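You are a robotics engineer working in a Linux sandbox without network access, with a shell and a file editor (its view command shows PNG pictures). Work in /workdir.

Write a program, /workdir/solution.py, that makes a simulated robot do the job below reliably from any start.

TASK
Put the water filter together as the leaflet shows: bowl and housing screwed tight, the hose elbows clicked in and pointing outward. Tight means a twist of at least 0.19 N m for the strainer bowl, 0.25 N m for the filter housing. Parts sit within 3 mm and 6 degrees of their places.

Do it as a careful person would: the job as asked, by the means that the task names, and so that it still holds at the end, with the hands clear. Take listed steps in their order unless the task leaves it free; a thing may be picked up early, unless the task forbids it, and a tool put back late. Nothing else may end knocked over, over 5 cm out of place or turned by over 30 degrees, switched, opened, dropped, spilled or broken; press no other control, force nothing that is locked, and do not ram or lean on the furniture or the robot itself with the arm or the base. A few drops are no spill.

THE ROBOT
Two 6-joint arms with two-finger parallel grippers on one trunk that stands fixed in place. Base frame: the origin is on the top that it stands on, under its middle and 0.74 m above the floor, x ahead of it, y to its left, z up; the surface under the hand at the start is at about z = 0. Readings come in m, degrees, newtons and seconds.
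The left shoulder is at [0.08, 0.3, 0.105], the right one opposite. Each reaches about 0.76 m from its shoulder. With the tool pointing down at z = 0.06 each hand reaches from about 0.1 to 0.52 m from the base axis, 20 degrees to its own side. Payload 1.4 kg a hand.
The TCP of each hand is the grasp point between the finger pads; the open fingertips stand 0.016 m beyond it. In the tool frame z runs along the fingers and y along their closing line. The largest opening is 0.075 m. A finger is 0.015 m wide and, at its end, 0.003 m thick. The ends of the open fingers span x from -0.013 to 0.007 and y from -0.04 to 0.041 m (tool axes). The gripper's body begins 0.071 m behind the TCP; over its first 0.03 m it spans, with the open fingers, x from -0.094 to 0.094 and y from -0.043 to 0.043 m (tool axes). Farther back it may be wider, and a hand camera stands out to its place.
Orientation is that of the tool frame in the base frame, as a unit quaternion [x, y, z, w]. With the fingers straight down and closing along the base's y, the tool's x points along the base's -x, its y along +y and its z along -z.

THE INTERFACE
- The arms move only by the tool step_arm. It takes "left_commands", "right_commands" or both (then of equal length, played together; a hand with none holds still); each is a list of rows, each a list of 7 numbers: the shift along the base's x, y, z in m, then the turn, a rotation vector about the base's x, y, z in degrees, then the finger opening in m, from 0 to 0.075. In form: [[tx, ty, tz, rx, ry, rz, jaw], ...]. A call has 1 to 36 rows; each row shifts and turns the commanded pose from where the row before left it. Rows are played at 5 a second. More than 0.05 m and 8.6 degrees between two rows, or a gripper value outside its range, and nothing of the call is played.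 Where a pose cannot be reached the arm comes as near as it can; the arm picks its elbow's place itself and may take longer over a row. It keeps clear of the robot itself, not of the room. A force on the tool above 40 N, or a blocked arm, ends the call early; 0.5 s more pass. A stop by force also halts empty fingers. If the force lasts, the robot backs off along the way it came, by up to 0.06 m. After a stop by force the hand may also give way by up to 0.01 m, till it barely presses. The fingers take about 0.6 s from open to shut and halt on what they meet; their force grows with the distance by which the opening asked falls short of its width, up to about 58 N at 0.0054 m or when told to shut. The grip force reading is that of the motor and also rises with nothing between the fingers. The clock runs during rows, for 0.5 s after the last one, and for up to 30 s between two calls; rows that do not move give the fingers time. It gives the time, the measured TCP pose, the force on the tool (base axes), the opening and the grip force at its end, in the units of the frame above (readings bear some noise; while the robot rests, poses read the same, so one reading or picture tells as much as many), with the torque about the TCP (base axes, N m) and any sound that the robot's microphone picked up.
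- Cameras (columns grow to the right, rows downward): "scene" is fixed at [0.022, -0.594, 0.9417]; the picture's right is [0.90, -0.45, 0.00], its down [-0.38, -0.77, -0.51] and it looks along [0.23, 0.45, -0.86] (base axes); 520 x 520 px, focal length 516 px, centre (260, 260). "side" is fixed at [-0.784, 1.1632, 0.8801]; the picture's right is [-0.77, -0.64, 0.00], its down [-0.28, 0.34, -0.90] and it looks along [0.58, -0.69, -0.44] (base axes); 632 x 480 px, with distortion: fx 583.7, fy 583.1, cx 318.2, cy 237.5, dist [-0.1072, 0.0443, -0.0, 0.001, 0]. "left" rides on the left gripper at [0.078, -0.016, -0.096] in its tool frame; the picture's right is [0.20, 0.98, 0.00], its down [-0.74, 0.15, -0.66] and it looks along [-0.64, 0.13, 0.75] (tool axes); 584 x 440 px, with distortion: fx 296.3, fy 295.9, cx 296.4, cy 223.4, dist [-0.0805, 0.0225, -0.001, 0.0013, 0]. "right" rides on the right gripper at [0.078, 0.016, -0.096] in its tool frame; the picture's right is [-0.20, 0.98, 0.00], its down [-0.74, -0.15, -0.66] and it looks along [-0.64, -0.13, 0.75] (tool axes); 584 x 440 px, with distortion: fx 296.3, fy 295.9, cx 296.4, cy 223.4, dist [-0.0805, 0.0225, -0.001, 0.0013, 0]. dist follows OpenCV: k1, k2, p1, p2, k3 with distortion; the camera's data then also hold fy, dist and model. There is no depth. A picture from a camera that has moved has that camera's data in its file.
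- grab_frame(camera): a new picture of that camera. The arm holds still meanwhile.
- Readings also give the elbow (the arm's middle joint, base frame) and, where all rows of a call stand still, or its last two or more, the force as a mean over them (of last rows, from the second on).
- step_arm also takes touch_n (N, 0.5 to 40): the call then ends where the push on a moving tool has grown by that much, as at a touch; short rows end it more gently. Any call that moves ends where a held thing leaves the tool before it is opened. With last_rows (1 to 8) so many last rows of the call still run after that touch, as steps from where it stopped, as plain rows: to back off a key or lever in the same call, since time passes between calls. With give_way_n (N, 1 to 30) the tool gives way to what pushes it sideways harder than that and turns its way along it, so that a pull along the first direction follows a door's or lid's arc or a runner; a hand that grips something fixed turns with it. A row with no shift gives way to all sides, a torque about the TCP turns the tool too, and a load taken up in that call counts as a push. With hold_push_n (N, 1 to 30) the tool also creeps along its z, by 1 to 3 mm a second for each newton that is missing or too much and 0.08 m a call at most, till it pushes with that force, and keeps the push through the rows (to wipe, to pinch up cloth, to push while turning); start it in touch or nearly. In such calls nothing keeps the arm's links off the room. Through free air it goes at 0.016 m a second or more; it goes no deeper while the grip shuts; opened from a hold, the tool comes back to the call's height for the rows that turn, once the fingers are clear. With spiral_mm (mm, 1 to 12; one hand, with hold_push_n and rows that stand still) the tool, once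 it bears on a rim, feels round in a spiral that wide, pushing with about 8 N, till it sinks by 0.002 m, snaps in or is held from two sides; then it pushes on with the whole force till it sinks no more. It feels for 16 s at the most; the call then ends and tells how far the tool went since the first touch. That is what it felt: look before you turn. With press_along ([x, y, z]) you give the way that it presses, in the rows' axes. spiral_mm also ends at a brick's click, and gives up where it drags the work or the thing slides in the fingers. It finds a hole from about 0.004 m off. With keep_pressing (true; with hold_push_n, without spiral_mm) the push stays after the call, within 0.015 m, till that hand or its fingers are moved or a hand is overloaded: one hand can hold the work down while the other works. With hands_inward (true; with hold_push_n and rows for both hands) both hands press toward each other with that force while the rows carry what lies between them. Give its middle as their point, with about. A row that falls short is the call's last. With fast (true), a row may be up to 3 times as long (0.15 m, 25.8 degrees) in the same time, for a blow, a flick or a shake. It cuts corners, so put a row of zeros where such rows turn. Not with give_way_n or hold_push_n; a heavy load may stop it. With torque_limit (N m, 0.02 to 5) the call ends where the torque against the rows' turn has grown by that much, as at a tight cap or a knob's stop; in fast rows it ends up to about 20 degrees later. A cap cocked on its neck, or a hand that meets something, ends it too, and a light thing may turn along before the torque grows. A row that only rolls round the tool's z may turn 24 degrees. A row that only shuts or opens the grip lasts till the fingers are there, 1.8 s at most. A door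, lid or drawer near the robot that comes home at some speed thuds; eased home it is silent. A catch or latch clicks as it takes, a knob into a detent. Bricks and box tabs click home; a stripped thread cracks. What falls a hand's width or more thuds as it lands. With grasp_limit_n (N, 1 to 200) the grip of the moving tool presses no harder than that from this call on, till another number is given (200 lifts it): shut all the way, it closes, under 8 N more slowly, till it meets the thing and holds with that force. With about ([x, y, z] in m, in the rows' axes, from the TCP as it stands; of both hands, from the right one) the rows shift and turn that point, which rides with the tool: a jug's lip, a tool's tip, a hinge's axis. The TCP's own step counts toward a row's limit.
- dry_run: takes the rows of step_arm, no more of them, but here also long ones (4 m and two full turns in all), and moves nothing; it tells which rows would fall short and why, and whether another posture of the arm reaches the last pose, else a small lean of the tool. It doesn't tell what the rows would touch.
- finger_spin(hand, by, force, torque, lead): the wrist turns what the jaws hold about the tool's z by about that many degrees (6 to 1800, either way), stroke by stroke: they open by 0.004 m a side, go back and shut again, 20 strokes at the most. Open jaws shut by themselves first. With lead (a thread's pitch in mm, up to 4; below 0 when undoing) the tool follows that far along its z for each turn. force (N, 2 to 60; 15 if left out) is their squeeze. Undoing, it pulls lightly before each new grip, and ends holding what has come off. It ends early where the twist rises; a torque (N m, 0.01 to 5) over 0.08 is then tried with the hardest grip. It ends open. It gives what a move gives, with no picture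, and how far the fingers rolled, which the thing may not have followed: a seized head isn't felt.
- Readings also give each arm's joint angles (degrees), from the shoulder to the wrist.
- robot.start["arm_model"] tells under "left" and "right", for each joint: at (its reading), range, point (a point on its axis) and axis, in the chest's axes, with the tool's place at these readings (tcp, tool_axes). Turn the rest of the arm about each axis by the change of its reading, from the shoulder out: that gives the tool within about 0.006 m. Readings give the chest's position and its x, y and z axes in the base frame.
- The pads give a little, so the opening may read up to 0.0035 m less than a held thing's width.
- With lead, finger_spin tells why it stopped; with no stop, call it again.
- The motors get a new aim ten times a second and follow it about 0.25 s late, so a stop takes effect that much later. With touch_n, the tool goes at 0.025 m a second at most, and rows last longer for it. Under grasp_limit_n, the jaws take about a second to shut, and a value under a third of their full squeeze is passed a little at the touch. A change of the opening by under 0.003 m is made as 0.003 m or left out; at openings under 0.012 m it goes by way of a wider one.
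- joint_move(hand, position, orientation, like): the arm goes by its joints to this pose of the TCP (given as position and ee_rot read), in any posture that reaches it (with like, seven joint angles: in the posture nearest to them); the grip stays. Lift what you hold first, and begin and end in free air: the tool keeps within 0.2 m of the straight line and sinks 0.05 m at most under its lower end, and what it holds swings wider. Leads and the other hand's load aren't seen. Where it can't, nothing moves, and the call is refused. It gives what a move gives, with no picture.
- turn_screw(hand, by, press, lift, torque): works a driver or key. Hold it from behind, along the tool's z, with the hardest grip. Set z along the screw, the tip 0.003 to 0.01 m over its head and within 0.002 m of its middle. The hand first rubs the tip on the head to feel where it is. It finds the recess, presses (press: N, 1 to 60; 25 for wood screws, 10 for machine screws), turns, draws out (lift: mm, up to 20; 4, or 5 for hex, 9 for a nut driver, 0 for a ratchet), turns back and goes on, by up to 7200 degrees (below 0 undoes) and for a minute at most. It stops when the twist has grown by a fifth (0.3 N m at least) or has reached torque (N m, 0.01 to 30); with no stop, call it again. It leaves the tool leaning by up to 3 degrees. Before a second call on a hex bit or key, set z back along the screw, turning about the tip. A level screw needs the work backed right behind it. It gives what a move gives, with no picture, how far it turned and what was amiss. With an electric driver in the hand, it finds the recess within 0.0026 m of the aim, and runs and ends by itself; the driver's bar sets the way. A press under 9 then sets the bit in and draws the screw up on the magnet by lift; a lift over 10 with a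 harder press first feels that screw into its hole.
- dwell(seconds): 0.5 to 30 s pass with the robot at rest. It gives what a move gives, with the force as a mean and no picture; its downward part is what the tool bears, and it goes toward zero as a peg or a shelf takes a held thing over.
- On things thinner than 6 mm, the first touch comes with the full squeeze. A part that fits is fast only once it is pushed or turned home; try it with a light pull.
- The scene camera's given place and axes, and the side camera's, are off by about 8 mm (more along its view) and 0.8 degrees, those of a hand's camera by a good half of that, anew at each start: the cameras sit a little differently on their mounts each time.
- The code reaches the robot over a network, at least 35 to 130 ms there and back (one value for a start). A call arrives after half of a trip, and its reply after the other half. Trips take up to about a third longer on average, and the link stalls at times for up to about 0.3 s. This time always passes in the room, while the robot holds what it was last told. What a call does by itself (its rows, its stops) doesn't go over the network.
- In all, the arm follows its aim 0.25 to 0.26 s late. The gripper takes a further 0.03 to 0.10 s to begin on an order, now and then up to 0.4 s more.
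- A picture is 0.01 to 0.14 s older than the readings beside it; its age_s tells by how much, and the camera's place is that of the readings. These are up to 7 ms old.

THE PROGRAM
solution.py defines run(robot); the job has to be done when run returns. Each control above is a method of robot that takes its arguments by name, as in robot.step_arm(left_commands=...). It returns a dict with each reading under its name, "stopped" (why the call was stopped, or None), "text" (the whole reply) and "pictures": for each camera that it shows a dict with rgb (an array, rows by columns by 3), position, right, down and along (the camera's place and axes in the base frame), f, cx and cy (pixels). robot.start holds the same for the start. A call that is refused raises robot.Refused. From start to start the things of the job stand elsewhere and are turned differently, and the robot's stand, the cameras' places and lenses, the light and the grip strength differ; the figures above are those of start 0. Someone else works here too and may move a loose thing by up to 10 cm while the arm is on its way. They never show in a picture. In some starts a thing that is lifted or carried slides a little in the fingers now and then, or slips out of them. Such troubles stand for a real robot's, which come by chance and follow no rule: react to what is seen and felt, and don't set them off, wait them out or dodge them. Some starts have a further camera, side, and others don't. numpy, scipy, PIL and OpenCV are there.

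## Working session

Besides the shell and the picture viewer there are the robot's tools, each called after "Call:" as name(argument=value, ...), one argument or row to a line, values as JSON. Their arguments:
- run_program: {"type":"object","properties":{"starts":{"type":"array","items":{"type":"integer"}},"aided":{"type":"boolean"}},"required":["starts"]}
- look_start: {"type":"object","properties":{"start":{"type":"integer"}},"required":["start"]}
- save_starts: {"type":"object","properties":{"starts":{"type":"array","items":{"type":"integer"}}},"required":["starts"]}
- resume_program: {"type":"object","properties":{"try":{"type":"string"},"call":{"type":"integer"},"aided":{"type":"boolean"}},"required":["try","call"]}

Start 0 reads:
time: 0.0
left_position: [0.3967, 0.2974, 0.1135]
left_ee_rot: [-0.001, 1.0, 0.0, -0.012]
left_force: [-0.1, 1.0, 1.0]
left_ft_torque: [0.01, 0.01, 0.01]
left_finger_gap: 0.075
left_grasp_force: 0.1
left_joint angles: [0.4, 25.7, 0.0, 75.8, 79.9, 90.0, 0.5]
left_elbow: [0.1941, 0.299, 0.3432]
right_position: [0.3977, -0.2969, 0.1203]
right_ee_rot: [-0.002, 1.0, 0.002, -0.015]
right_force: [-0.4, 0.1, -0.2]
right_ft_torque: [0.01, 0.01, -0.01]
right_finger_gap: 0.075
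right_grasp_force: 0.0
right_joint angles: [0.4, 26.4, 0.0, 73.4, 81.9, 89.8, 0.2]
right_elbow: [0.197, -0.299, 0.342]
chest position: [-0.0, -0.0001, 0.105]
chest axes: [[1.0, 0.0, 0.0], [0.0, 1.0, 0.0], [0.0, 0.0, 1.0]]
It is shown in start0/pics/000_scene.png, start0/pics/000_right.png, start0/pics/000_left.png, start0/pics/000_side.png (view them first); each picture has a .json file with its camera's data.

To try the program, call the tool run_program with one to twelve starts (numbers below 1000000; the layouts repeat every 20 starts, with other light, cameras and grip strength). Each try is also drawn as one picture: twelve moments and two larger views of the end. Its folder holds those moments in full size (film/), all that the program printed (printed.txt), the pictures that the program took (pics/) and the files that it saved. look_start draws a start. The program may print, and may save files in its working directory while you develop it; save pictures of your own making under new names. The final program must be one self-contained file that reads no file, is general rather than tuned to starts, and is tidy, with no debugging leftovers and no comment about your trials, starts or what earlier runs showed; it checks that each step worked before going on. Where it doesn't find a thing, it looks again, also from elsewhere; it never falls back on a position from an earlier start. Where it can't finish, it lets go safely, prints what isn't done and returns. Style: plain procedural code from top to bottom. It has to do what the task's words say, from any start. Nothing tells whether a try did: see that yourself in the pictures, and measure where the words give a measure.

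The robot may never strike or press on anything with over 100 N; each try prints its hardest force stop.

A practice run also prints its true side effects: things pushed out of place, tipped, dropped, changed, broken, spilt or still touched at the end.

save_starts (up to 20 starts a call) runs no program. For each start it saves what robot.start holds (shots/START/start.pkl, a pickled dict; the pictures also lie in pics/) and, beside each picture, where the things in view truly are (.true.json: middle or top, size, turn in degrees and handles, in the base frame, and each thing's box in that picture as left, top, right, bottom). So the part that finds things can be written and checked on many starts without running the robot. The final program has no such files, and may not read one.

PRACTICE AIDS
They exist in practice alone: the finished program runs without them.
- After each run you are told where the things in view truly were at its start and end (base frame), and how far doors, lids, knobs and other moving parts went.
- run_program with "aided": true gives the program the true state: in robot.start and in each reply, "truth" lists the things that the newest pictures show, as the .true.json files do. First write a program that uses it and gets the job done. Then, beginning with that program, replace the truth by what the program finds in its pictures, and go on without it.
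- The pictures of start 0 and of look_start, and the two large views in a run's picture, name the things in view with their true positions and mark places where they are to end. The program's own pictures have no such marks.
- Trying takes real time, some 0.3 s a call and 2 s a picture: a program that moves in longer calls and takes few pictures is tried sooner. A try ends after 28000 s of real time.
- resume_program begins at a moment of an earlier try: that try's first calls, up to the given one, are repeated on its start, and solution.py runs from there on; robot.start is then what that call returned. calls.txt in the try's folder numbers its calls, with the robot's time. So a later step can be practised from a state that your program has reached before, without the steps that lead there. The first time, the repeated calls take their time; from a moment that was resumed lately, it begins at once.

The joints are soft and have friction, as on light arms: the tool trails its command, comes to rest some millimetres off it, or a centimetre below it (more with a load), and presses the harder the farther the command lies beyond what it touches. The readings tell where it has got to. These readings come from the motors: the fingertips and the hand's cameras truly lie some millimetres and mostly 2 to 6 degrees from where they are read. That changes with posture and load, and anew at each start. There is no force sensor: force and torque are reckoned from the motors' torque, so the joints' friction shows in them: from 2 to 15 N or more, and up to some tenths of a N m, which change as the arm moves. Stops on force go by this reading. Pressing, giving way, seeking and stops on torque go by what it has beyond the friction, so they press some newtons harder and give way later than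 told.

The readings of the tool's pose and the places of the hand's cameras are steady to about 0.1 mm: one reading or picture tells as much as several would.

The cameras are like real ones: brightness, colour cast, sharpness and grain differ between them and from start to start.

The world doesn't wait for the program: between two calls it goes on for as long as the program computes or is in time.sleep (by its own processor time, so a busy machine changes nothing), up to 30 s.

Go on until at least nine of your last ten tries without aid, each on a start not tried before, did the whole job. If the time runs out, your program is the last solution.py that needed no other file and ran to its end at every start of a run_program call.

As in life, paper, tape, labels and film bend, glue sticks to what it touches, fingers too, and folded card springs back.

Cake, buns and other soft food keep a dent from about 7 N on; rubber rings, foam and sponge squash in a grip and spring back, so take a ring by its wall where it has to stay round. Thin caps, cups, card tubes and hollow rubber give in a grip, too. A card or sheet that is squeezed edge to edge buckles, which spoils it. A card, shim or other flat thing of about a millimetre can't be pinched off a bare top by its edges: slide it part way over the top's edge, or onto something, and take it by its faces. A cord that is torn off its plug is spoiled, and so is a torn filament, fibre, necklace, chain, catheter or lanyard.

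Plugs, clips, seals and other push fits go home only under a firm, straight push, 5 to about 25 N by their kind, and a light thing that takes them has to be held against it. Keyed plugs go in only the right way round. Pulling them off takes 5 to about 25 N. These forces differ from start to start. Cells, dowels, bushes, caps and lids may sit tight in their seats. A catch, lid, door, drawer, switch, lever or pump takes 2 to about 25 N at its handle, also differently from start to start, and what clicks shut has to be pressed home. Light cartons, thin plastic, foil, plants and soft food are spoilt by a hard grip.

```bash
cd /workdir; ls -laR . | head -50; cat start0/pics/*.json; nproc; free -g; python3 -V; python3 -c "import cv2, scipy, numpy; print(cv2.__version__, scipy.__version__, numpy.__version__)"
```

```text
.:
total 16
drwxr-xr-x  4 agent agent 4096 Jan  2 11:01 .
drwxr-xr-x 22 root  root  4096 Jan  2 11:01 ..
drwxr-xr-x  2 agent agent 4096 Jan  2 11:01 pics
drwxr-xr-x  3 agent agent 4096 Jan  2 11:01 start0

./pics:
total 8
drwxr-xr-x 2 agent agent 4096 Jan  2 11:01 .
drwxr-xr-x 4 agent agent 4096 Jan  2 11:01 ..

./start0:
total 12
drwxr-xr-x 3 agent agent 4096 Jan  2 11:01 .
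drwxr-xr-x 4 agent agent 4096 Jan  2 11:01 ..
drwxr-xr-x 2 agent agent 4096 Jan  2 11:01 pics

./start0/pics:
total 1456
drwxr-xr-x 2 agent agent   4096 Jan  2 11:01 .
drwxr-xr-x 3 agent agent   4096 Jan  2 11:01 ..
-rw-r--r-- 1 agent agent    274 Jan  1  1970 000_left.json
-rw-r--r-- 1 agent agent 255423 Jan  1  1970 000_left.png
-rw-r--r-- 1 agent agent    276 Jan  1  1970 000_right.json
-rw-r--r-- 1 agent agent 349870 Jan  1  1970 000_right.png
-rw-r--r-- 1 agent agent    196 Jan  1  1970 000_scene.json
-rw-r--r-- 1 agent agent 409011 Jan  1  1970 000_scene.png
-rw-r--r-- 1 agent agent    274 Jan  1  1970 000_side.json
-rw-r--r-- 1 agent agent 446050 Jan  1  1970 000_side.png
{"position": [0.3213, 0.2816, 0.2117], "right": [-0.2045, 0.9789, 0.0049], "down": [0.7535, 0.1542, 0.6393], "along": [0.625, 0.1343, -0.769], "f": 296.3, "cx": 296.4, "cy": 223.4, "fy": 295.9, "dist": [-0.0805, 0.0225, -0.001, 0.0013, 0], "model": "radial", "age_s": 0.134}{"position": [0.3228, -0.2805, 0.2194], "right": [0.199, 0.98, -0.0021], "down": [0.7582, -0.1527, 0.6339], "along": [0.6209, -0.1277, -0.7734], "f": 296.3, "cx": 296.4, "cy": 223.4, "fy": 295.9, "dist": [-0.0805, 0.0225, -0.001, 0.0013, 0], "model": "radial", "age_s": 0.118}{"position": [0.022, -0.594, 0.9417], "right": [0.8951, -0.4458, 0.0], "down": [-0.3842, -0.7715, -0.5071], "along": [0.226, 0.4539, -0.8619], "f": 516.3, "cx": 260.0, "cy": 260.0, "age_s": 0.113}{"position": [-0.784, 1.1632, 0.8801], "right": [-0.7679, -0.6406, 0.0], "down": [-0.2813, 0.3372, -0.8984], "along": [0.5755, -0.6899, -0.4391], "f": 583.7, "cx": 318.2, "cy": 237.5, "fy": 583.1, "dist": [-0.1072, 0.0443, -0.0, 0.001, 0], "model": "radial", "age_s": 0.123}2
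               total        used        free      shared  buff/cache   available
Mem:               3           0           3           0           0           3
Swap:              0           0           0
Python 3.13.15
4.12.0 1.16.1 2.3.5
```

View /workdir/start0/pics/000_scene.png

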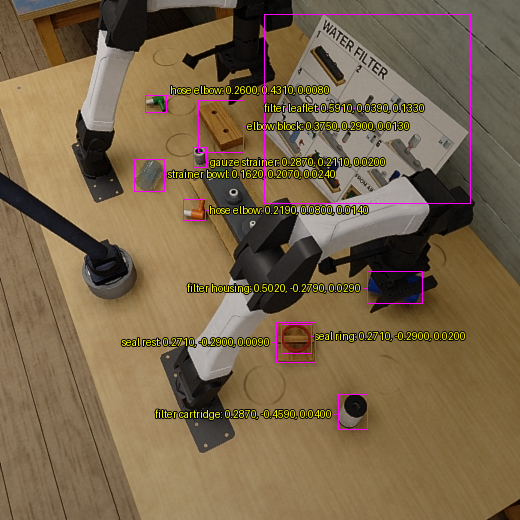

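View /workdir/start0/pics/000_right.png

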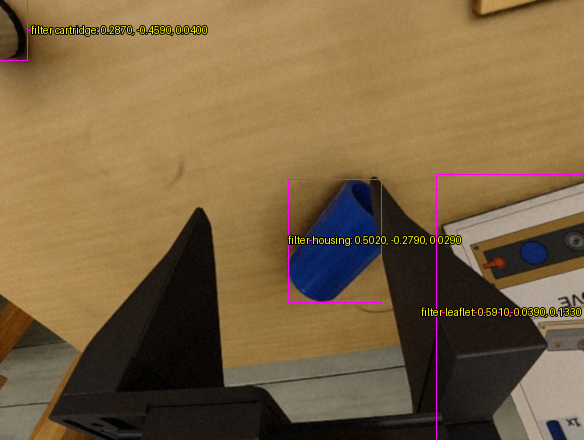

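View /workdir/start0/pics/000_left.png

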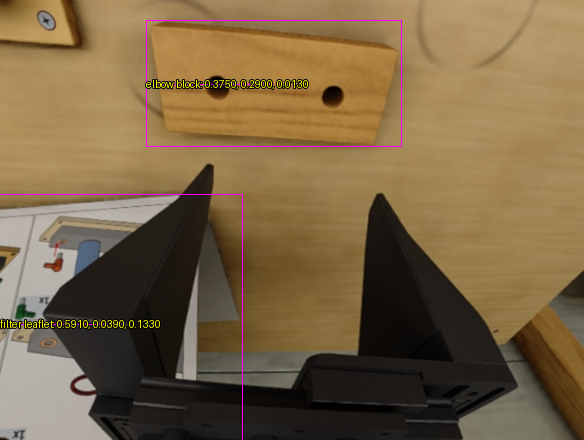

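View /workdir/start0/pics/000_side.png

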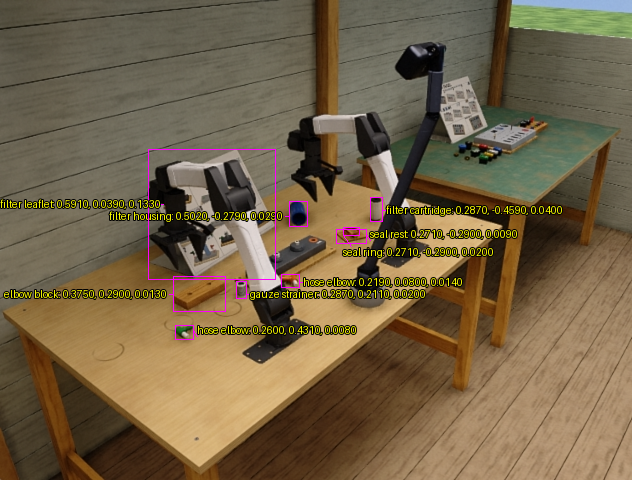

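Call:
save_starts(
  starts=[0,1,2,3,4,5,6,7,8,9,10,11,12,13,14,15,16,17,18,19],
)

```text
shots/0: start.pkl, pics/000_scene.true.json, pics/000_right.true.json, pics/000_left.true.json, pics/000_side.true.json
shots/1: start.pkl, pics/000_scene.true.json, pics/000_right.true.json, pics/000_left.true.json, pics/000_side.true.json
shots/2: start.pkl, pics/000_scene.true.json, pics/000_right.true.json, pics/000_left.true.json, pics/000_side.true.json
shots/3: start.pkl, pics/000_scene.true.json, pics/000_right.true.json, pics/000_left.true.json, pics/000_side.true.json
shots/4: start.pkl, pics/000_scene.true.json, pics/000_right.true.json, pics/000_left.true.json, pics/000_side.true.json
shots/5: start.pkl, pics/000_scene.true.json, pics/000_right.true.json, pics/000_left.true.json, pics/000_side.true.json
shots/6: start.pkl, pics/000_scene.true.json, pics/000_right.true.json, pics/000_left.true.json, pics/000_side.true.json
shots/7: start.pkl, pics/000_scene.true.json, pics/000_right.true.json, pics/000_left.true.json, pics/000_side.true.json
shots/8: start.pkl, pics/000_scene.true.json, pics/000_right.true.json, pics/000_left.true.json, pics/000_side.true.json
shots/9: start.pkl, pics/000_scene.true.json, pics/000_right.true.json, pics/000_left.true.json, pics/000_side.true.json
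shots/10: start.pkl, pics/000_scene.true.json, pics/000_right.true.json, pics/000_left.true.json, pics/000_side.true.json
shots/11: start.pkl, pics/000_scene.true.json, pics/000_right.true.json, pics/000_left.true.json, pics/000_side.true.json
shots/12: start.pkl, pics/000_scene.true.json, pics/000_right.true.json, pics/000_left.true.json, pics/000_side.true.json
shots/13: start.pkl, pics/000_scene.true.json, pics/000_right.true.json, pics/000_left.true.json, pics/000_side.true.json
shots/14: start.pkl, pics/000_scene.true.json, pics/000_right.true.json, pics/000_left.true.json, pics/000_side.true.json
shots/15: start.pkl, pics/000_scene.true.json, pics/000_right.true.json, pics/000_left.true.json, pics/000_side.true.json
shots/16: start.pkl, pics/000_scene.true.json, pics/000_right.true.json, pics/000_left.true.json, pics/000_side.true.json
shots/17: start.pkl, pics/000_scene.true.json, pics/000_right.true.json, pics/000_left.true.json, pics/000_side.true.json
shots/18: start.pkl, pics/000_scene.true.json, pics/000_right.true.json, pics/000_left.true.json, pics/000_side.true.json
shots/19: start.pkl, pics/000_scene.true.json, pics/000_right.true.json, pics/000_left.true.json, pics/000_side.true.json
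```

```bash
cd /workdir; ls -R shots/0; cat shots/0/pics/000_scene.true.json; echo; python3 -c "
import pickle
s=pickle.load(open('shots/0/start.pkl','rb'))
for k,v in s.items():
    if k=='pictures':
        for c,p in v.items(): print(c,{a:(b if a!='rgb' else b.shape) for a,b in p.items()})
    else: print(k,v)
"
```

```text
shots/0:
pics
start.pkl

shots/0/pics:
000_left.json
000_left.png
000_left.true.json
000_right.json
000_right.png
000_right.true.json
000_scene.json
000_scene.png
000_scene.true.json
000_side.json
000_side.png
000_side.true.json
{"time_s": 0.0, "things": [{"name": "gauze strainer", "centre": [0.287, 0.211, 0.02], "size": [0.026, 0.026, 0.04], "yaw": -105.0, "tilt": 0, "foot_top_z": [0.0, 0.04], "box": [193, 147, 206, 167]}, {"name": "seal ring", "centre": [0.271, -0.29, 0.02], "size": [0.057, 0.057, 0.004], "yaw": 65.0, "tilt": 0, "foot_top_z": [0.018, 0.022], "box": [281, 324, 311, 353]}, {"name": "filter cartridge", "centre": [0.287, -0.459, 0.04], "size": [0.038, 0.038, 0.08], "yaw": 159.0, "tilt": 0, "foot_top_z": [0.0, 0.08], "box": [338, 394, 367, 429]}, {"name": "strainer bowl", "centre": [0.162, 0.207, 0.024], "size": [0.048, 0.048, 0.058], "yaw": 65.0, "tilt": 90, "foot_top_z": [0.0, 0.048], "box": [134, 159, 164, 191]}, {"name": "filter housing", "centre": [0.502, -0.279, 0.029], "size": [0.057, 0.057, 0.098], "yaw": -43.0, "tilt": 90, "foot_top_z": [0.0, 0.057], "box": [367, 271, 422, 303]}, {"name": "hose elbow", "centre": [0.26, 0.431, 0.008], "size": [0.048, 0.021, 0.047], "yaw": 85.0, "tilt": 90, "foot_top_z": [-0.005, 0.022], "box": [145, 95, 166, 112]}, {"name": "hose elbow", "centre": [0.219, 0.08, 0.014], "size": [0.048, 0.021, 0.047], "yaw": 53.0, "tilt": 90, "foot_top_z": [-0.002, 0.03], "box": [183, 199, 205, 220]}, {"name":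 "elbow block", "centre": [0.375, 0.29, 0.013], "size": [0.14, 0.06, 0.026], "yaw": -90.0, "tilt": 0, "foot_top_z": [0.0, 0.026], "box": [198, 100, 243, 152]}, {"name": "seal rest", "centre": [0.271, -0.29, 0.009], "size": [0.08, 0.07, 0.018], "yaw": -115.0, "tilt": 0, "foot_top_z": [0.0, 0.018], "box": [276, 322, 315, 362]}, {"name": "filter leaflet", "centre": [0.591, 0.039, 0.133], "size": [0.42, 0.193, 0.265], "yaw": -82.0, "tilt": 0, "foot_top_z": [0.0, 0.265], "box": [264, 14, 470, 203]}]}
stopped None
text time: 0.0
left_position: [0.3967, 0.2974, 0.1135]
left_ee_rot: [-0.001, 1.0, 0.0, -0.012]
left_force: [-0.1, 1.0, 1.0]
left_ft_torque: [0.01, 0.01, 0.01]
left_finger_gap: 0.075
left_grasp_force: 0.1
left_joint angles: [0.4, 25.7, 0.0, 75.8, 79.9, 90.0, 0.5]
left_elbow: [0.1941, 0.299, 0.3432]
right_position: [0.3977, -0.2969, 0.1203]
right_ee_rot: [-0.002, 1.0, 0.002, -0.015]
right_force: [-0.4, 0.1, -0.2]
right_ft_torque: [0.01, 0.01, -0.01]
right_finger_gap: 0.075
right_grasp_force: 0.0
right_joint angles: [0.4, 26.4, 0.0, 73.4, 81.9, 89.8, 0.2]
right_elbow: [0.197, -0.299, 0.342]
chest position: [-0.0, -0.0001, 0.105]
chest axes: [[1.0, 0.0, 0.0], [0.0, 1.0, 0.0], [0.0, 0.0, 1.0]]
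time 0.0
left_position [0.3967, 0.2974, 0.1135]
left_ee_rot [-0.001, 1.0, 0.0, -0.012]
left_force [-0.1, 1.0, 1.0]
left_ft_torque [0.01, 0.01, 0.01]
left_finger_gap 0.075
left_grasp_force 0.1
left_joint angles [0.4, 25.7, 0.0, 75.8, 79.9, 90.0, 0.5]
left_elbow [0.1941, 0.299, 0.3432]
right_position [0.3977, -0.2969, 0.1203]
right_ee_rot [-0.002, 1.0, 0.002, -0.015]
right_force [-0.4, 0.1, -0.2]
right_ft_torque [0.01, 0.01, -0.01]
right_finger_gap 0.075
right_grasp_force 0.0
right_joint angles [0.4, 26.4, 0.0, 73.4, 81.9, 89.8, 0.2]
right_elbow [0.197, -0.299, 0.342]
chest position [-0.0, -0.0001, 0.105]
chest axes [[1.0, 0.0, 0.0], [0.0, 1.0, 0.0], [0.0, 0.0, 1.0]]
scene {'position': array([ 0.022 , -0.594 ,  0.9417]), 'right': array([ 0.8951, -0.4458,  0.    ]), 'down': array([-0.3842, -0.7715, -0.5071]), 'along': array([ 0.226 ,  0.4539, -0.8619]), 'f': 516.3, 'cx': 260.0, 'cy': 260.0, 'age_s': 0.113, 'rgb': (520, 520, 3)}
right {'position': array([ 0.3228, -0.2805,  0.2194]), 'right': array([ 0.199 ,  0.98  , -0.0021]), 'down': array([ 0.7582, -0.1527,  0.6339]), 'along': array([ 0.6209, -0.1277, -0.7734]), 'f': 296.3, 'cx': 296.4, 'cy': 223.4, 'fy': 295.9, 'dist': array([-0.0805,  0.0225, -0.001 ,  0.0013,  0.    ]), 'model': 'radial', 'age_s': 0.118, 'rgb': (440, 584, 3)}
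left {'position': array([0.3213, 0.2816, 0.2117]), 'right': array([-0.2045,  0.9789,  0.0049]), 'down': array([0.7535, 0.1542, 0.6393]), 'along': array([ 0.625 ,  0.1343, -0.769 ]), 'f': 296.3, 'cx': 296.4, 'cy': 223.4, 'fy': 295.9, 'dist': array([-0.0805,  0.0225, -0.001 ,  0.0013,  0.    ]), 'model': 'radial', 'age_s': 0.134, 'rgb': (440, 584, 3)}
side {'position': array([-0.784 ,  1.1632,  0.8801]), 'right': array([-0.7679, -0.6406,  0.    ]), 'down': array([-0.2813,  0.3372, -0.8984]), 'along': array([ 0.5755, -0.6899, -0.4391]), 'f': 583.7, 'cx': 318.2, 'cy': 237.5, 'fy': 583.1, 'dist': array([-0.1072,  0.0443, -0.    ,  0.001 ,  0.    ]), 'model': 'radial', 'age_s': 0.123, 'rgb': (480, 632, 3)}
arm_model {'left': {'at': [0.36, 25.69, 0.0, 75.83, 79.85, 89.97, 0.46], 'range': [[-148.0, 173.0], [-88.0, 118.0], [0.0, 0.0], [2.0, 175.0], [-88.0, 88.0], [2.0, 178.0], [-118.0, 118.0]], 'point': [[0.06, 0.3, -0.0409], [0.08, 0.2998, 0.0], [0.08, 0.2998, 0.0], [0.1944, 0.2991, 0.2379], [0.4465, 0.2975, 0.2478], [0.4842, 0.2973, 0.1729], [0.4439, 0.2975, 0.1385]], 'axis': [[0.0, 0.0, -1.0], [0.0064, 1.0, 0.0], [0.0, 0.0, 0.0], [0.0064, 1.0, 0.0], [0.0064, 1.0, 0.0], [0.9997, -0.0064, -0.0239], [0.0239, 0.0003, 0.9997]], 'slides': [False, False, False, False, False, False, False], 'tcp': [0.3967, 0.2974, 0.0086], 'tool_axes': [[-0.9997, -0.0016, 0.0239], [-0.0016, 1.0, -0.0003], [-0.0239, -0.0003, -0.9997]]}, 'right': {'at': [0.38, 26.35, 0.0, 73.42, 81.94, 89.77, 0.16], 'range': [[-148.0, 173.0], [-88.0, 118.0], [0.0, 0.0], [2.0, 175.0], [-88.0, 88.0], [2.0, 178.0], [-118.0, 118.0]], 'point': [[0.06, -0.3, -0.0409], [0.08, -0.2998, 0.0], [0.08, -0.2998, 0.0], [0.1972, -0.2991, 0.2366], [0.4488, -0.2974, 0.2542], [0.4861, -0.2972, 0.179], [0.4455, -0.2973, 0.1449]], 'axis':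 [[0.0, 0.0, 1.0], [-0.0066, 1.0, 0.0], [0.0, 0.0, 0.0], [-0.0066, 1.0, 0.0], [-0.0066, 1.0, 0.0], [-0.9995, -0.0066, 0.0299], [-0.0299, 0.0038, -0.9995]], 'slides': [False, False, False, False, False, False, False], 'tcp': [0.3976, -0.297, 0.0153], 'tool_axes': [[-0.9995, -0.0038, 0.0299], [-0.0037, 1.0, 0.004], [-0.0299, 0.0038, -0.9995]]}}
```

```bash
cd /workdir; python3 -c "
import json,glob
for s in range(20):
    d={}
    names=[]
    for c in ['scene','left','right','side']:
        try: t=json.load(open(f'shots/{s}/pics/000_{c}.true.json'))
        except: continue
        for th in t['things']:
            d[(th['name'],tuple(th['centre']))]=th
    print('---',s)
    for k in sorted(d):
        th=d[k]; print('  ',th['name'],th['centre'],th['size'],th['yaw'],th['tilt'],th['foot_top_z'], {a:b for a,b in th.items() if a not in('name','centre','size','yaw','tilt','foot_top_z','box')} or '')
" | head -130
python3 -c "
from PIL import Image
ims=[Image.open(f'/workdir/shots/{s}/pics/000_scene.png') for s in range(20)]
print([i.size for i in ims])
for k in range(4):
    W=Image.new('RGB',(1560,1040))
    for j,i in enumerate(ims[k*6:k*6+6]): W.paste(i,((j%3)*520,(j//3)*520))
    W.save(f'/tmp/m{k}.png')
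"
```

```text
--- 0
   elbow block [0.375, 0.29, 0.013] [0.14, 0.06, 0.026] -90.0 0 [0.0, 0.026] 
   filter cartridge [0.287, -0.459, 0.04] [0.038, 0.038, 0.08] 159.0 0 [0.0, 0.08] 
   filter housing [0.502, -0.279, 0.029] [0.057, 0.057, 0.098] -43.0 90 [0.0, 0.057] 
   filter leaflet [0.591, 0.039, 0.133] [0.42, 0.193, 0.265] -82.0 0 [0.0, 0.265] 
   gauze strainer [0.287, 0.211, 0.02] [0.026, 0.026, 0.04] -105.0 0 [0.0, 0.04] 
   hose elbow [0.219, 0.08, 0.014] [0.048, 0.021, 0.047] 53.0 90 [-0.002, 0.03] 
   hose elbow [0.26, 0.431, 0.008] [0.048, 0.021, 0.047] 85.0 90 [-0.005, 0.022] 
   seal rest [0.271, -0.29, 0.009] [0.08, 0.07, 0.018] -115.0 0 [0.0, 0.018] 
   seal ring [0.271, -0.29, 0.02] [0.057, 0.057, 0.004] 65.0 0 [0.018, 0.022] 
   strainer bowl [0.162, 0.207, 0.024] [0.048, 0.048, 0.058] 65.0 90 [0.0, 0.048] 
--- 1
   elbow block [0.425, 0.29, 0.013] [0.14, 0.06, 0.026] -90.0 0 [0.0, 0.026] 
   filter cartridge [0.44, 0.035, 0.04] [0.038, 0.038, 0.08] 135.0 0 [0.0, 0.08] 
   filter housing [0.439, -0.262, 0.029] [0.057, 0.057, 0.098] -119.0 90 [0.0, 0.057] 
   filter leaflet [0.662, 0.006, 0.133] [0.42, 0.193, 0.265] -94.0 0 [0.0, 0.265] 
   gauze strainer [0.453, 0.143, 0.02] [0.026, 0.026, 0.04] -48.0 0 [0.0, 0.04] 
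   hose elbow [0.232, 0.034, 0.008] [0.048, 0.021, 0.047] 174.0 90 [-0.005, 0.022] 
   hose elbow [0.261, 0.267, 0.008] [0.048, 0.021, 0.047] 7.0 90 [-0.005, 0.022] 
   seal rest [0.232, -0.177, 0.009] [0.08, 0.07, 0.018] -99.0 0 [0.0, 0.018] 
   seal ring [0.232, -0.177, 0.02] [0.057, 0.057, 0.004] 81.0 0 [0.018, 0.022] 
   strainer bowl [0.332, 0.453, 0.024] [0.048, 0.048, 0.058] -121.0 90 [0.0, 0.048] 
--- 2
   elbow block [0.425, 0.09, 0.013] [0.14, 0.06, 0.026] -90.0 0 [0.0, 0.026] 
   filter cartridge [0.099, -0.475, 0.04] [0.038, 0.038, 0.08] -65.0 0 [0.0, 0.08] 
   filter housing [0.244, -0.363, 0.029] [0.057, 0.057, 0.098] 64.0 90 [0.0, 0.057] 
   filter leaflet [0.64, -0.145, 0.133] [0.42, 0.193, 0.265] -79.0 0 [0.0, 0.265] 
   gauze strainer [0.252, 0.112, 0.02] [0.026, 0.026, 0.04] 139.0 0 [0.0, 0.04] 
   hose elbow [0.289, 0.18, 0.008] [0.048, 0.021, 0.047] -31.0 90 [-0.005, 0.022] 
   hose elbow [0.345, -0.021, 0.013] [0.048, 0.021, 0.047] 173.0 107 [-0.008, 0.034] 
   seal rest [0.37, -0.483, 0.009] [0.08, 0.07, 0.018] -113.0 0 [0.0, 0.018] 
   seal ring [0.37, -0.483, 0.02] [0.057, 0.057, 0.004] 67.0 0 [0.018, 0.022] 
   strainer bowl [0.258, -0.024, 0.024] [0.048, 0.048, 0.058] -175.0 90 [0.0, 0.048] 
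--- 3
   elbow block [0.425, 0.49, 0.013] [0.14, 0.06, 0.026] -90.0 0 [0.0, 0.026] 
   filter cartridge [0.224, 0.185, 0.04] [0.038, 0.038, 0.08] 17.0 0 [0.0, 0.08] 
   filter housing [0.491, -0.201, 0.029] [0.057, 0.057, 0.098] 3.0 90 [0.0, 0.057] 
   filter leaflet [0.653, 0.294, 0.133] [0.42, 0.193, 0.265] -86.0 0 [0.0, 0.265] 
   gauze strainer [0.463, 0.234, 0.02] [0.026, 0.026, 0.04] -60.0 0 [0.0, 0.04] 
   hose elbow [0.15, 0.452, 0.008] [0.048, 0.021, 0.047] -165.0 90 [-0.005, 0.022] 
   hose elbow [0.464, 0.355, 0.008] [0.048, 0.021, 0.047] 112.0 90 [-0.005, 0.022] 
   seal rest [0.373, -0.103, 0.009] [0.08, 0.07, 0.018] -84.0 0 [0.0, 0.018] 
   seal ring [0.373, -0.103, 0.02] [0.057, 0.057, 0.004] 96.0 0 [0.018, 0.022] 
   strainer bowl [0.246, 0.448, 0.024] [0.048, 0.048, 0.058] 141.0 90 [-0.002, 0.05] 
--- 4
   elbow block [0.375, 0.24, 0.013] [0.14, 0.06, 0.026] -90.0 0 [0.0, 0.026] 
   filter cartridge [0.169, -0.136, 0.04] [0.038, 0.038, 0.08] -54.0 0 [0.0, 0.08] 
   filter housing [0.442, -0.176, 0.029] [0.057, 0.057, 0.098] -16.0 90 [0.0, 0.057] 
   filter leaflet [0.619, -0.156, 0.133] [0.42, 0.193, 0.265] -88.0 0 [0.0, 0.265] 
   gauze strainer [0.509, 0.27, 0.02] [0.026, 0.026, 0.04] 45.0 0 [0.0, 0.04] 
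   hose elbow [0.155, 0.181, 0.008] [0.048, 0.021, 0.047] 152.0 90 [-0.005, 0.022] 
   hose elbow [0.427, -0.036, 0.008] [0.048, 0.021, 0.047] 111.0 90 [-0.005, 0.022] 
   seal rest [0.167, -0.253, 0.009] [0.08, 0.07, 0.018] -105.0 0 [0.0, 0.018] 
   seal ring [0.167, -0.253, 0.02] [0.057, 0.057, 0.004] 75.0 0 [0.018, 0.022] 
   strainer bowl [0.198, 0.335, 0.024] [0.048, 0.048, 0.058] -7.0 90 [0.0, 0.048] 
--- 5
   elbow block [0.375, 0.24, 0.013] [0.14, 0.06, 0.026] -90.0 0 [0.0, 0.026] 
   filter cartridge [0.471, -0.364, 0.04] [0.038, 0.038, 0.08] -89.0 0 [0.0, 0.08] 
   filter housing [0.191, -0.456, 0.029] [0.057, 0.057, 0.098] 116.0 90 [0.0, 0.057] 
   filter leaflet [0.535, -0.066, 0.133] [0.42, 0.193, 0.265] -95.0 0 [0.0, 0.265] 
   gauze strainer [0.229, 0.186, 0.02] [0.026, 0.026, 0.04] -102.0 0 [0.0, 0.04] 
   hose elbow [0.154, 0.265, 0.008] [0.048, 0.021, 0.047] -85.0 90 [-0.005, 0.022] 
   hose elbow [0.283, 0.354, 0.008] [0.048, 0.021, 0.047] -101.0 90 [-0.005, 0.022] 
   seal rest [0.304, -0.326, 0.009] [0.08, 0.07, 0.018] -66.0 0 [0.0, 0.018] 
   seal ring [0.304, -0.326, 0.02] [0.057, 0.057, 0.004] 114.0 0 [0.018, 0.022] 
   strainer bowl [0.294, 0.171, 0.024] [0.048, 0.048, 0.058] -90.0 90 [0.0, 0.048] 
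--- 6
   elbow block [0.425, 0.29, 0.013] [0.14, 0.06, 0.026] -90.0 0 [0.0, 0.026] 
   filter cartridge [0.145, -0.226, 0.04] [0.038, 0.038, 0.08] -65.0 0 [0.0, 0.08] 
   filter housing [0.49, -0.316, 0.029] [0.057, 0.057, 0.098] -69.0 90 [0.0, 0.057] 
   filter leaflet [0.651, 0.055, 0.133] [0.42, 0.193, 0.265] -88.0 0 [0.0, 0.265] 
   gauze strainer [0.364, 0.333, 0.02] [0.026, 0.026, 0.04] -1.0 0 [0.0, 0.04] 
   hose elbow [0.323, 0.209, 0.008] [0.048, 0.021, 0.047] 38.0 90 [-0.005, 0.022] 
   hose elbow [0.475, 0.136, 0.008] [0.048, 0.021, 0.047] -16.0 90 [-0.005, 0.022] 
   seal rest [0.261, -0.311, 0.009] [0.08, 0.07, 0.018] -53.0 0 [0.0, 0.018] 
   seal ring [0.261, -0.311, 0.02] [0.057, 0.057, 0.004] 127.0 0 [0.018, 0.022] 
   strainer bowl [0.171, 0.324, 0.024] [0.048, 0.048, 0.058] 1.0 90 [0.0, 0.048] 
--- 7
   elbow block [0.375, 0.24, 0.013] [0.14, 0.06, 0.026] -90.0 0 [0.0, 0.026] 
   filter cartridge [0.131, -0.165, 0.04] [0.038, 0.038, 0.08] -65.0 0 [0.0, 0.08] 
   filter housing [0.424, -0.25, 0.029] [0.057, 0.057, 0.098] 127.0 90 [0.0, 0.057] 
   filter leaflet [0.615, -0.043, 0.133] [0.42, 0.193, 0.265] -88.0 0 [0.0, 0.265] 
   gauze strainer [0.439, -0.096, 0.02] [0.026, 0.026, 0.04] 34.0 0 [0.0, 0.04] 
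   hose elbow [0.286, 0.262, 0.008] [0.048, 0.021, 0.047] -88.0 90 [-0.005, 0.022] 
   hose elbow [0.448, 0.104, 0.008] [0.048, 0.021, 0.047] 86.0 90 [-0.005, 0.022] 
   seal rest [0.164, -0.298, 0.009] [0.08, 0.07, 0.018] -103.0 0 [0.0, 0.018] 
   seal ring [0.164, -0.298, 0.02] [0.057, 0.057, 0.004] 77.0 0 [0.018, 0.022] 
   strainer bowl [0.156, -0.087, 0.024] [0.048, 0.048, 0.058] 106.0 90 [0.0, 0.048] 
--- 8
   elbow block [0.297, 0.325, 0.013] [0.14, 0.06, 0.026] -76.0 0 [0.0, 0.026] 
   filter cartridge [0.482, -0.091, 0.04] [0.038, 0.038, 0.08] 165.0 0 [0.0, 0.08] 
   filter housing [0.451, -0.28, 0.029] [0.057, 0.057, 0.098] 105.0 90 [0.0, 0.057] 
   filter leaflet [0.639, -0.009, 0.133] [0.42, 0.193, 0.265] -91.0 0 [0.0, 0.265] 
   gauze strainer [0.46, -0.017, 0.02] [0.026, 0.026, 0.04] -41.0 0 [0.0, 0.04] 
   hose elbow [0.26, 0.373, 0.031] [0.048, 0.021, 0.047] 24.0 3 [0.006, 0.056] 
   hose elbow [0.266, 0.175, 0.013] [0.048, 0.021, 0.047] 131.0 90 [-0.002, 0.028] 
   seal rest [0.247, -0.222, 0.009] [0.08, 0.07, 0.018] -76.0 0 [0.0, 0.018] 
   seal ring [0.247, -0.222, 0.02] [0.057, 0.057, 0.004] 104.0 0 [0.018, 0.022] 
   strainer bowl [0.379, 0.461, 0.024] [0.048, 0.048, 0.058] 56.0 90 [0.0, 0.048] 
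--- 9
   elbow block [0.375, 0.34, 0.013] [0.14, 0.06, 0.026] -90.0 0 [0.0, 0.026] 
   filter cartridge [0.383, -0.095, 0.04] [0.038, 0.038, 0.08] 33.0 0 [0.0, 0.08] 
   filter housing [0.378, -0.229, 0.029] [0.057, 0.057, 0.098] 121.0 90 [0.0, 0.057] 
   filter leaflet [0.613, 0.104, 0.133] [0.42, 0.193, 0.265] -86.0 0 [0.0, 0.265] 
   gauze strainer [0.414, 0.059, 0.02] [0.026, 0.026, 0.04] -94.0 0 [0.0, 0.04] 
   hose elbow [0.151, 0.139, 0.008] [0.048, 0.021, 0.047] 86.0 90 [-0.005, 0.022] 
   hose elbow [0.429, 0.285, 0.008] [0.048, 0.021, 0.047] 118.0 90 [-0.005, 0.022] 
   seal rest [0.153, -0.196, 0.009] [0.08, 0.07, 0.018] -101.0 0 [0.0, 0.018] 
   seal ring [0.153, -0.196, 0.02] [0.057, 0.057, 0.004] 79.0 0 [0.018, 0.022] 
   strainer bowl [0.433, 0.183, 0.024] [0.048, 0.048, 0.058] 41.0 90 [0.0, 0.048] 
--- 10
   elbow block [0.375, 0.29, 0.013] [0.14, 0.06, 0.026] -90.0 0 [0.0, 0.026] 
   filter cartridge [0.21, -0.106, 0.04] [0.038, 0.038, 0.08] -75.0 0 [0.0, 0.08] 
   filter housing [0.412, -0.172, 0.029] [0.057, 0.057, 0.098] 135.0 90 [0.0, 0.057] 
   filter leaflet [0.623, 0.012, 0.133] [0.42, 0.193, 0.265] -91.0 0 [0.0, 0.265] 
   gauze strainer [0.501, 0.365, 0.02] [0.026, 0.026, 0.04] -176.0 0 [0.0, 0.04] 
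   hose elbow [0.303, 0.312, 0.008] [0.048, 0.021, 0.047] -66.0 90 [-0.005, 0.022] 
   hose elbow [0.465, 0.136, 0.008] [0.048, 0.021, 0.047] 105.0 90 [-0.005, 0.022] 
   seal rest [0.268, -0.236, 0.009] [0.08, 0.07, 0.018] -85.0 0 [0.0, 0.018] 
   seal ring [0.268, -0.236, 0.02] [0.057, 0.057, 0.004] 95.0 0 [0.018, 0.022] 
   strainer bowl [0.146, 0.146, 0.024] [0.048, 0.048, 0.058] 158.0 90 [-0.004, 0.053] 
--- 11
   elbow block [0.375, 0.19, 0.013] [0.14, 0.06, 0.026] -90.0 0 [0.0, 0.026] 
   filter cartridge [0.453, -0.53, 0.04] [0.038, 0.038, 0.08] 110.0 0 [0.0, 0.08] 
   filter housing [0.427, -0.319, 0.029] [0.057, 0.057, 0.098] -115.0 90 [0.0, 0.057] 
   filter leaflet [0.618, -0.201, 0.133] [0.42, 0.193, 0.265] -89.0 0 [0.0, 0.265] 
   gauze strainer [0.443, -0.128, 0.02] [0.026, 0.026, 0.04] -165.0 0 [0.0, 0.04] 
   hose elbow [0.164, 0.122, 0.008] [0.048, 0.021, 0.047] -97.0 90 [-0.005, 0.022] 
   hose elbow [0.449, 0.027, 0.008] [0.048, 0.021, 0.047] -105.0 90 [-0.005, 0.022] 
   seal rest [0.318, -0.346, 0.009] [0.08, 0.07, 0.018] -71.0 0 [0.0, 0.018] 
[(520, 520), (520, 520), (520, 520), (520, 520), (520, 520), (520, 520), (520, 520), (520, 520), (520, 520), (520, 520), (520, 520), (520, 520), (520, 520), (520, 520), (520, 520), (520, 520), (520, 520), (520, 520), (520, 520), (520, 520)]Exception ignored on flushing sys.stdout:
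BrokenPipeError: [Errno 32] Broken pipe
```

View /tmp/m0.png

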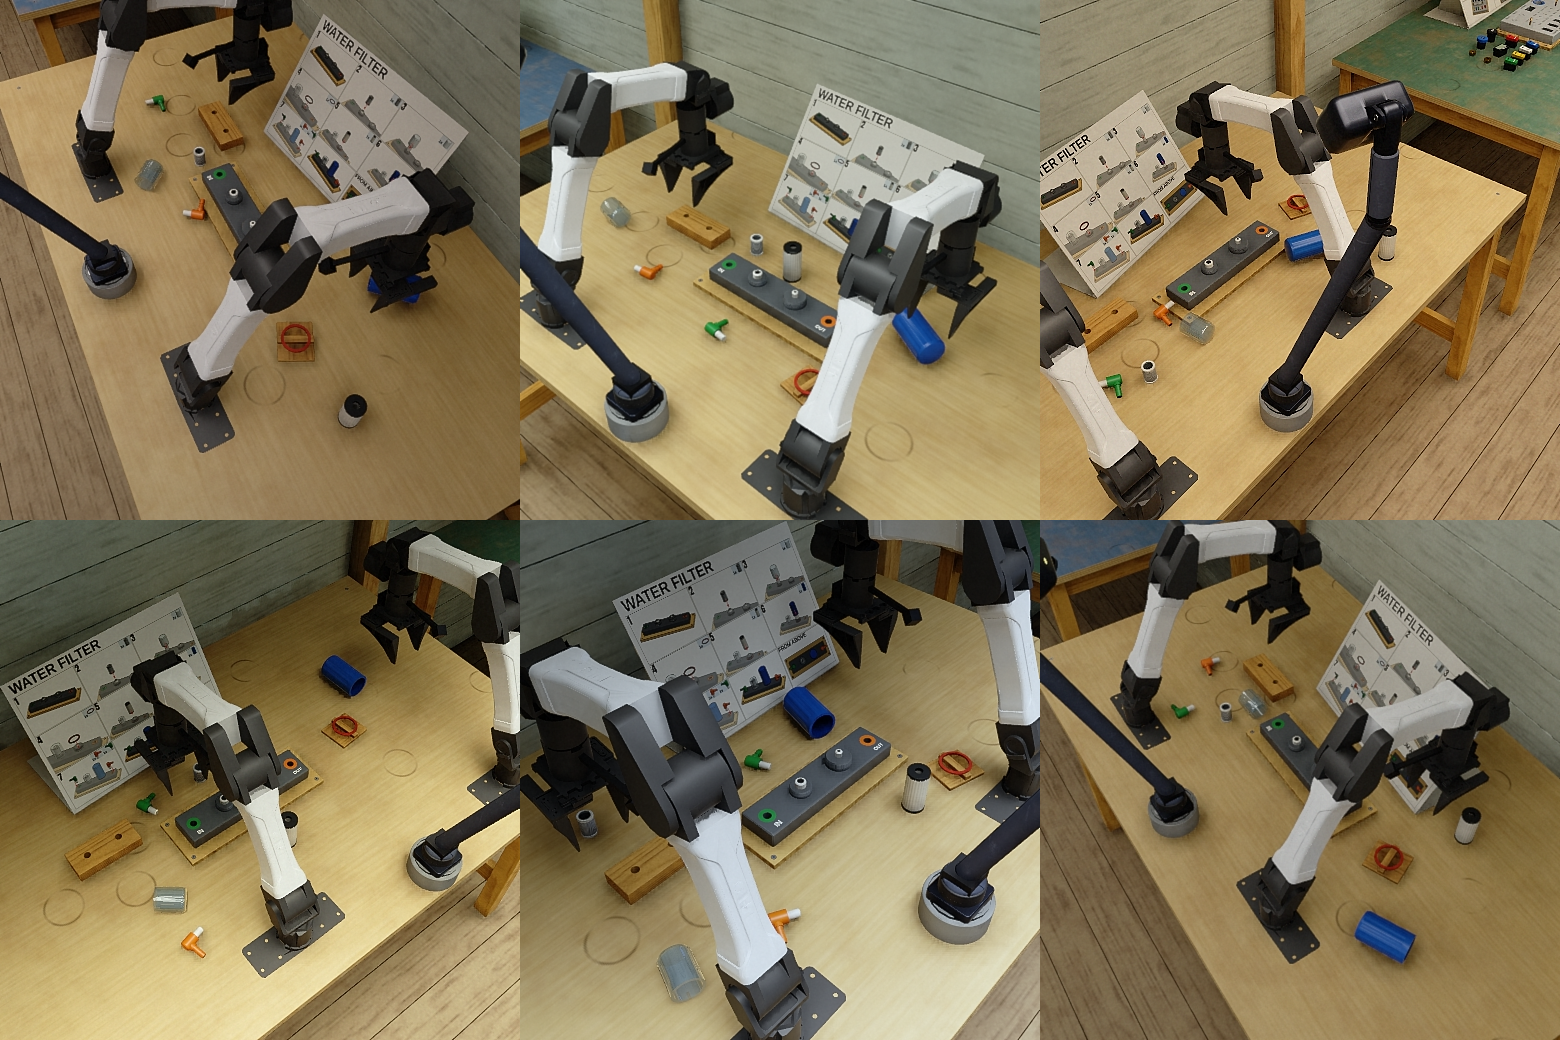

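View /tmp/m1.png

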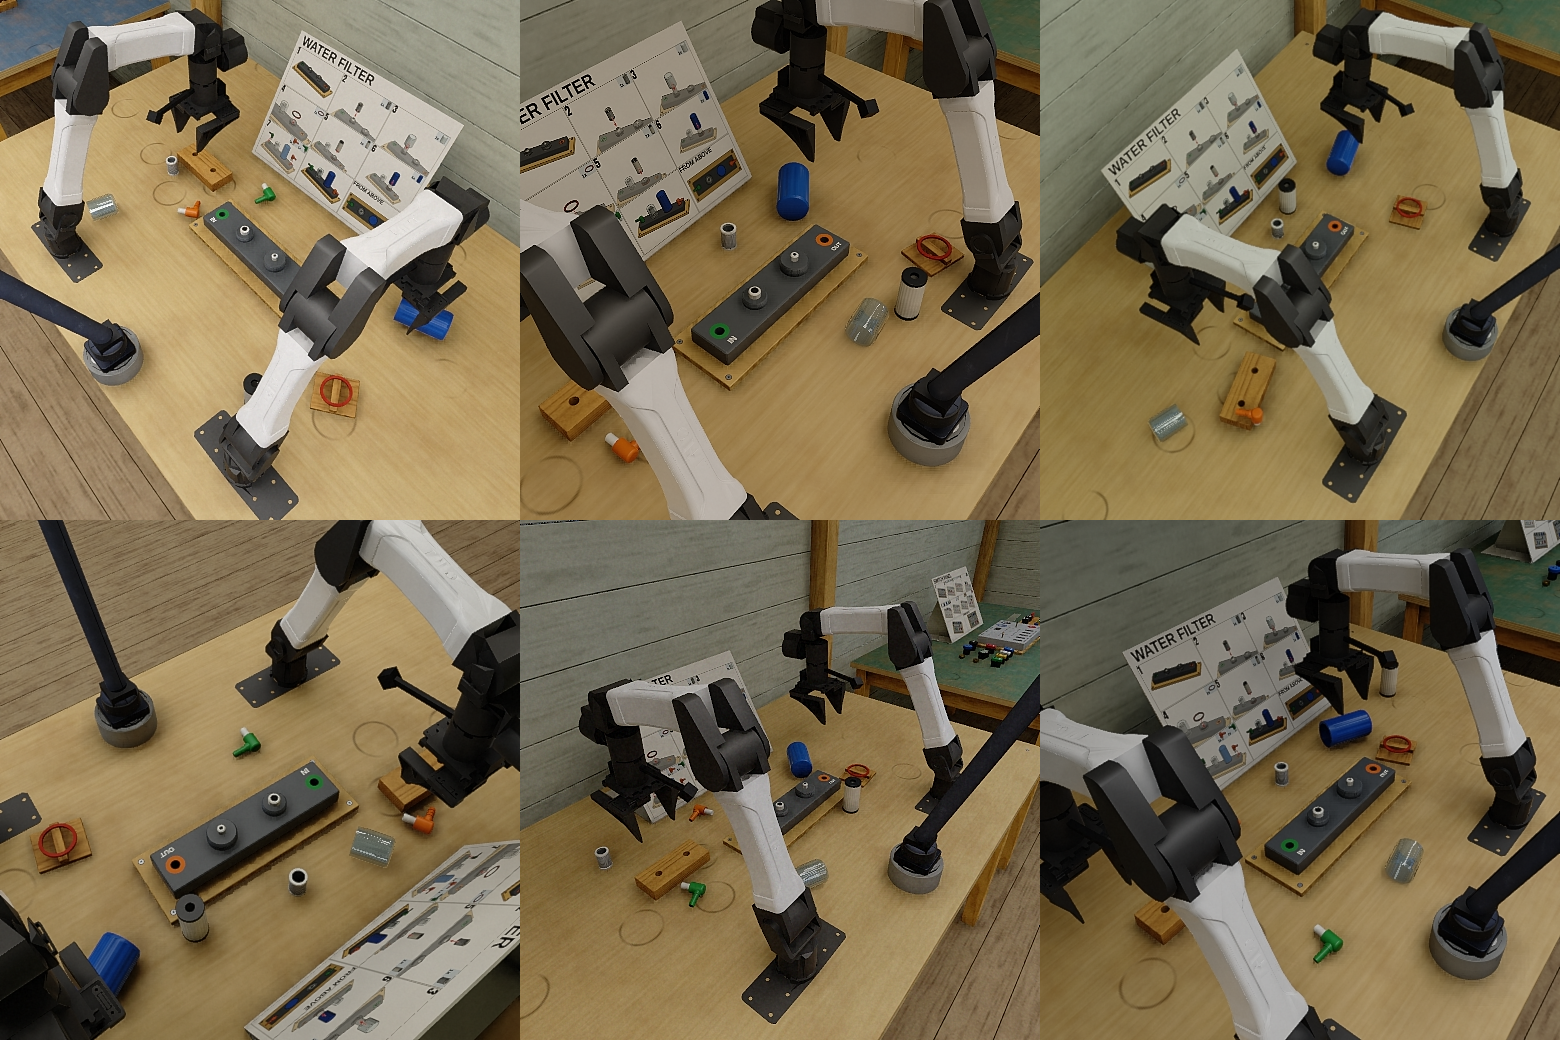

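View /tmp/m2.png

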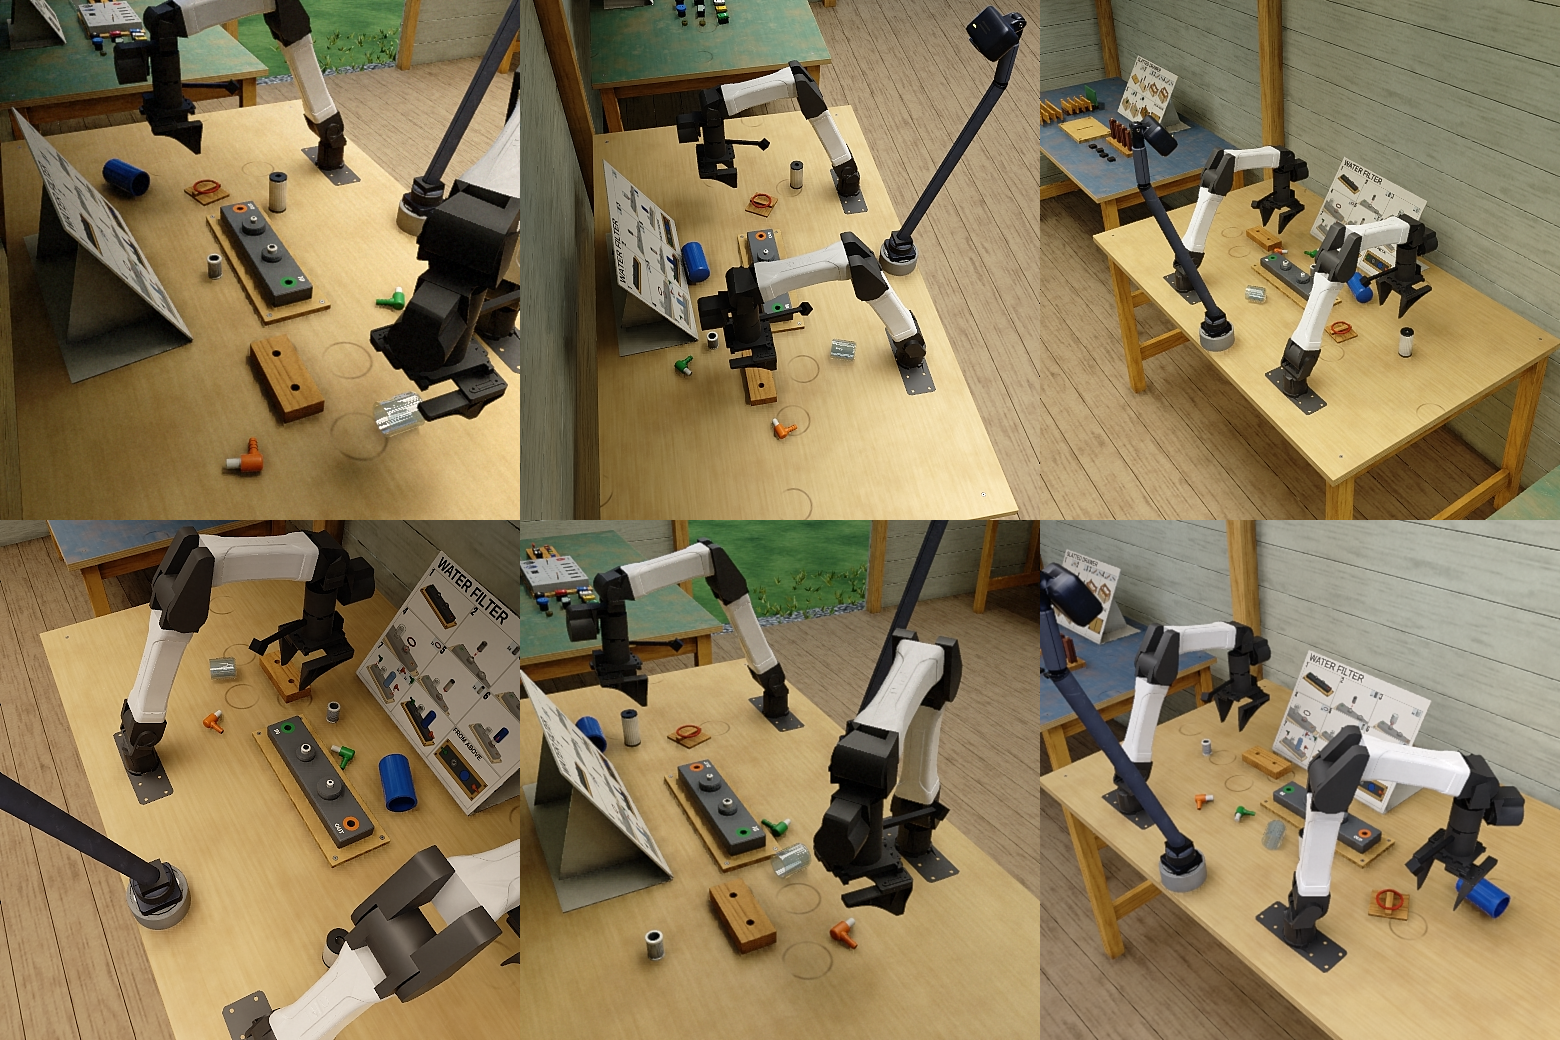

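```bash
cd /workdir; python3 -c "
import json,glob,pickle
import numpy as np
for s in range(20):
    d={}
    for c in ['scene','left','right','side']:
        try: t=json.load(open(f'shots/{s}/pics/000_{c}.true.json'))
        except: continue
        for th in t['things']:
            d[(th['name'],tuple(th['centre']))]=th
    st=pickle.load(open(f'shots/{s}/start.pkl','rb'))
    print('---',s, [c for c in ['scene','side','left','right'] if c in st], st['scene']['position'], st['left_position'], st['right_position'], st['chest position'])
    if s>10:
      for k in sorted(d):
        th=d[k]; print('  ',th['name'],th['centre'],th['yaw'],th['tilt'])
"
```

```text
Traceback (most recent call last):
  File "<string>", line 12, in <module>
    print('---',s, [c for c in ['scene','side','left','right'] if c in st], st['scene']['position'], st['left_position'], st['right_position'], st['chest position'])
                                                                            ~~^^^^^^^^^
KeyError: 'scene'
```

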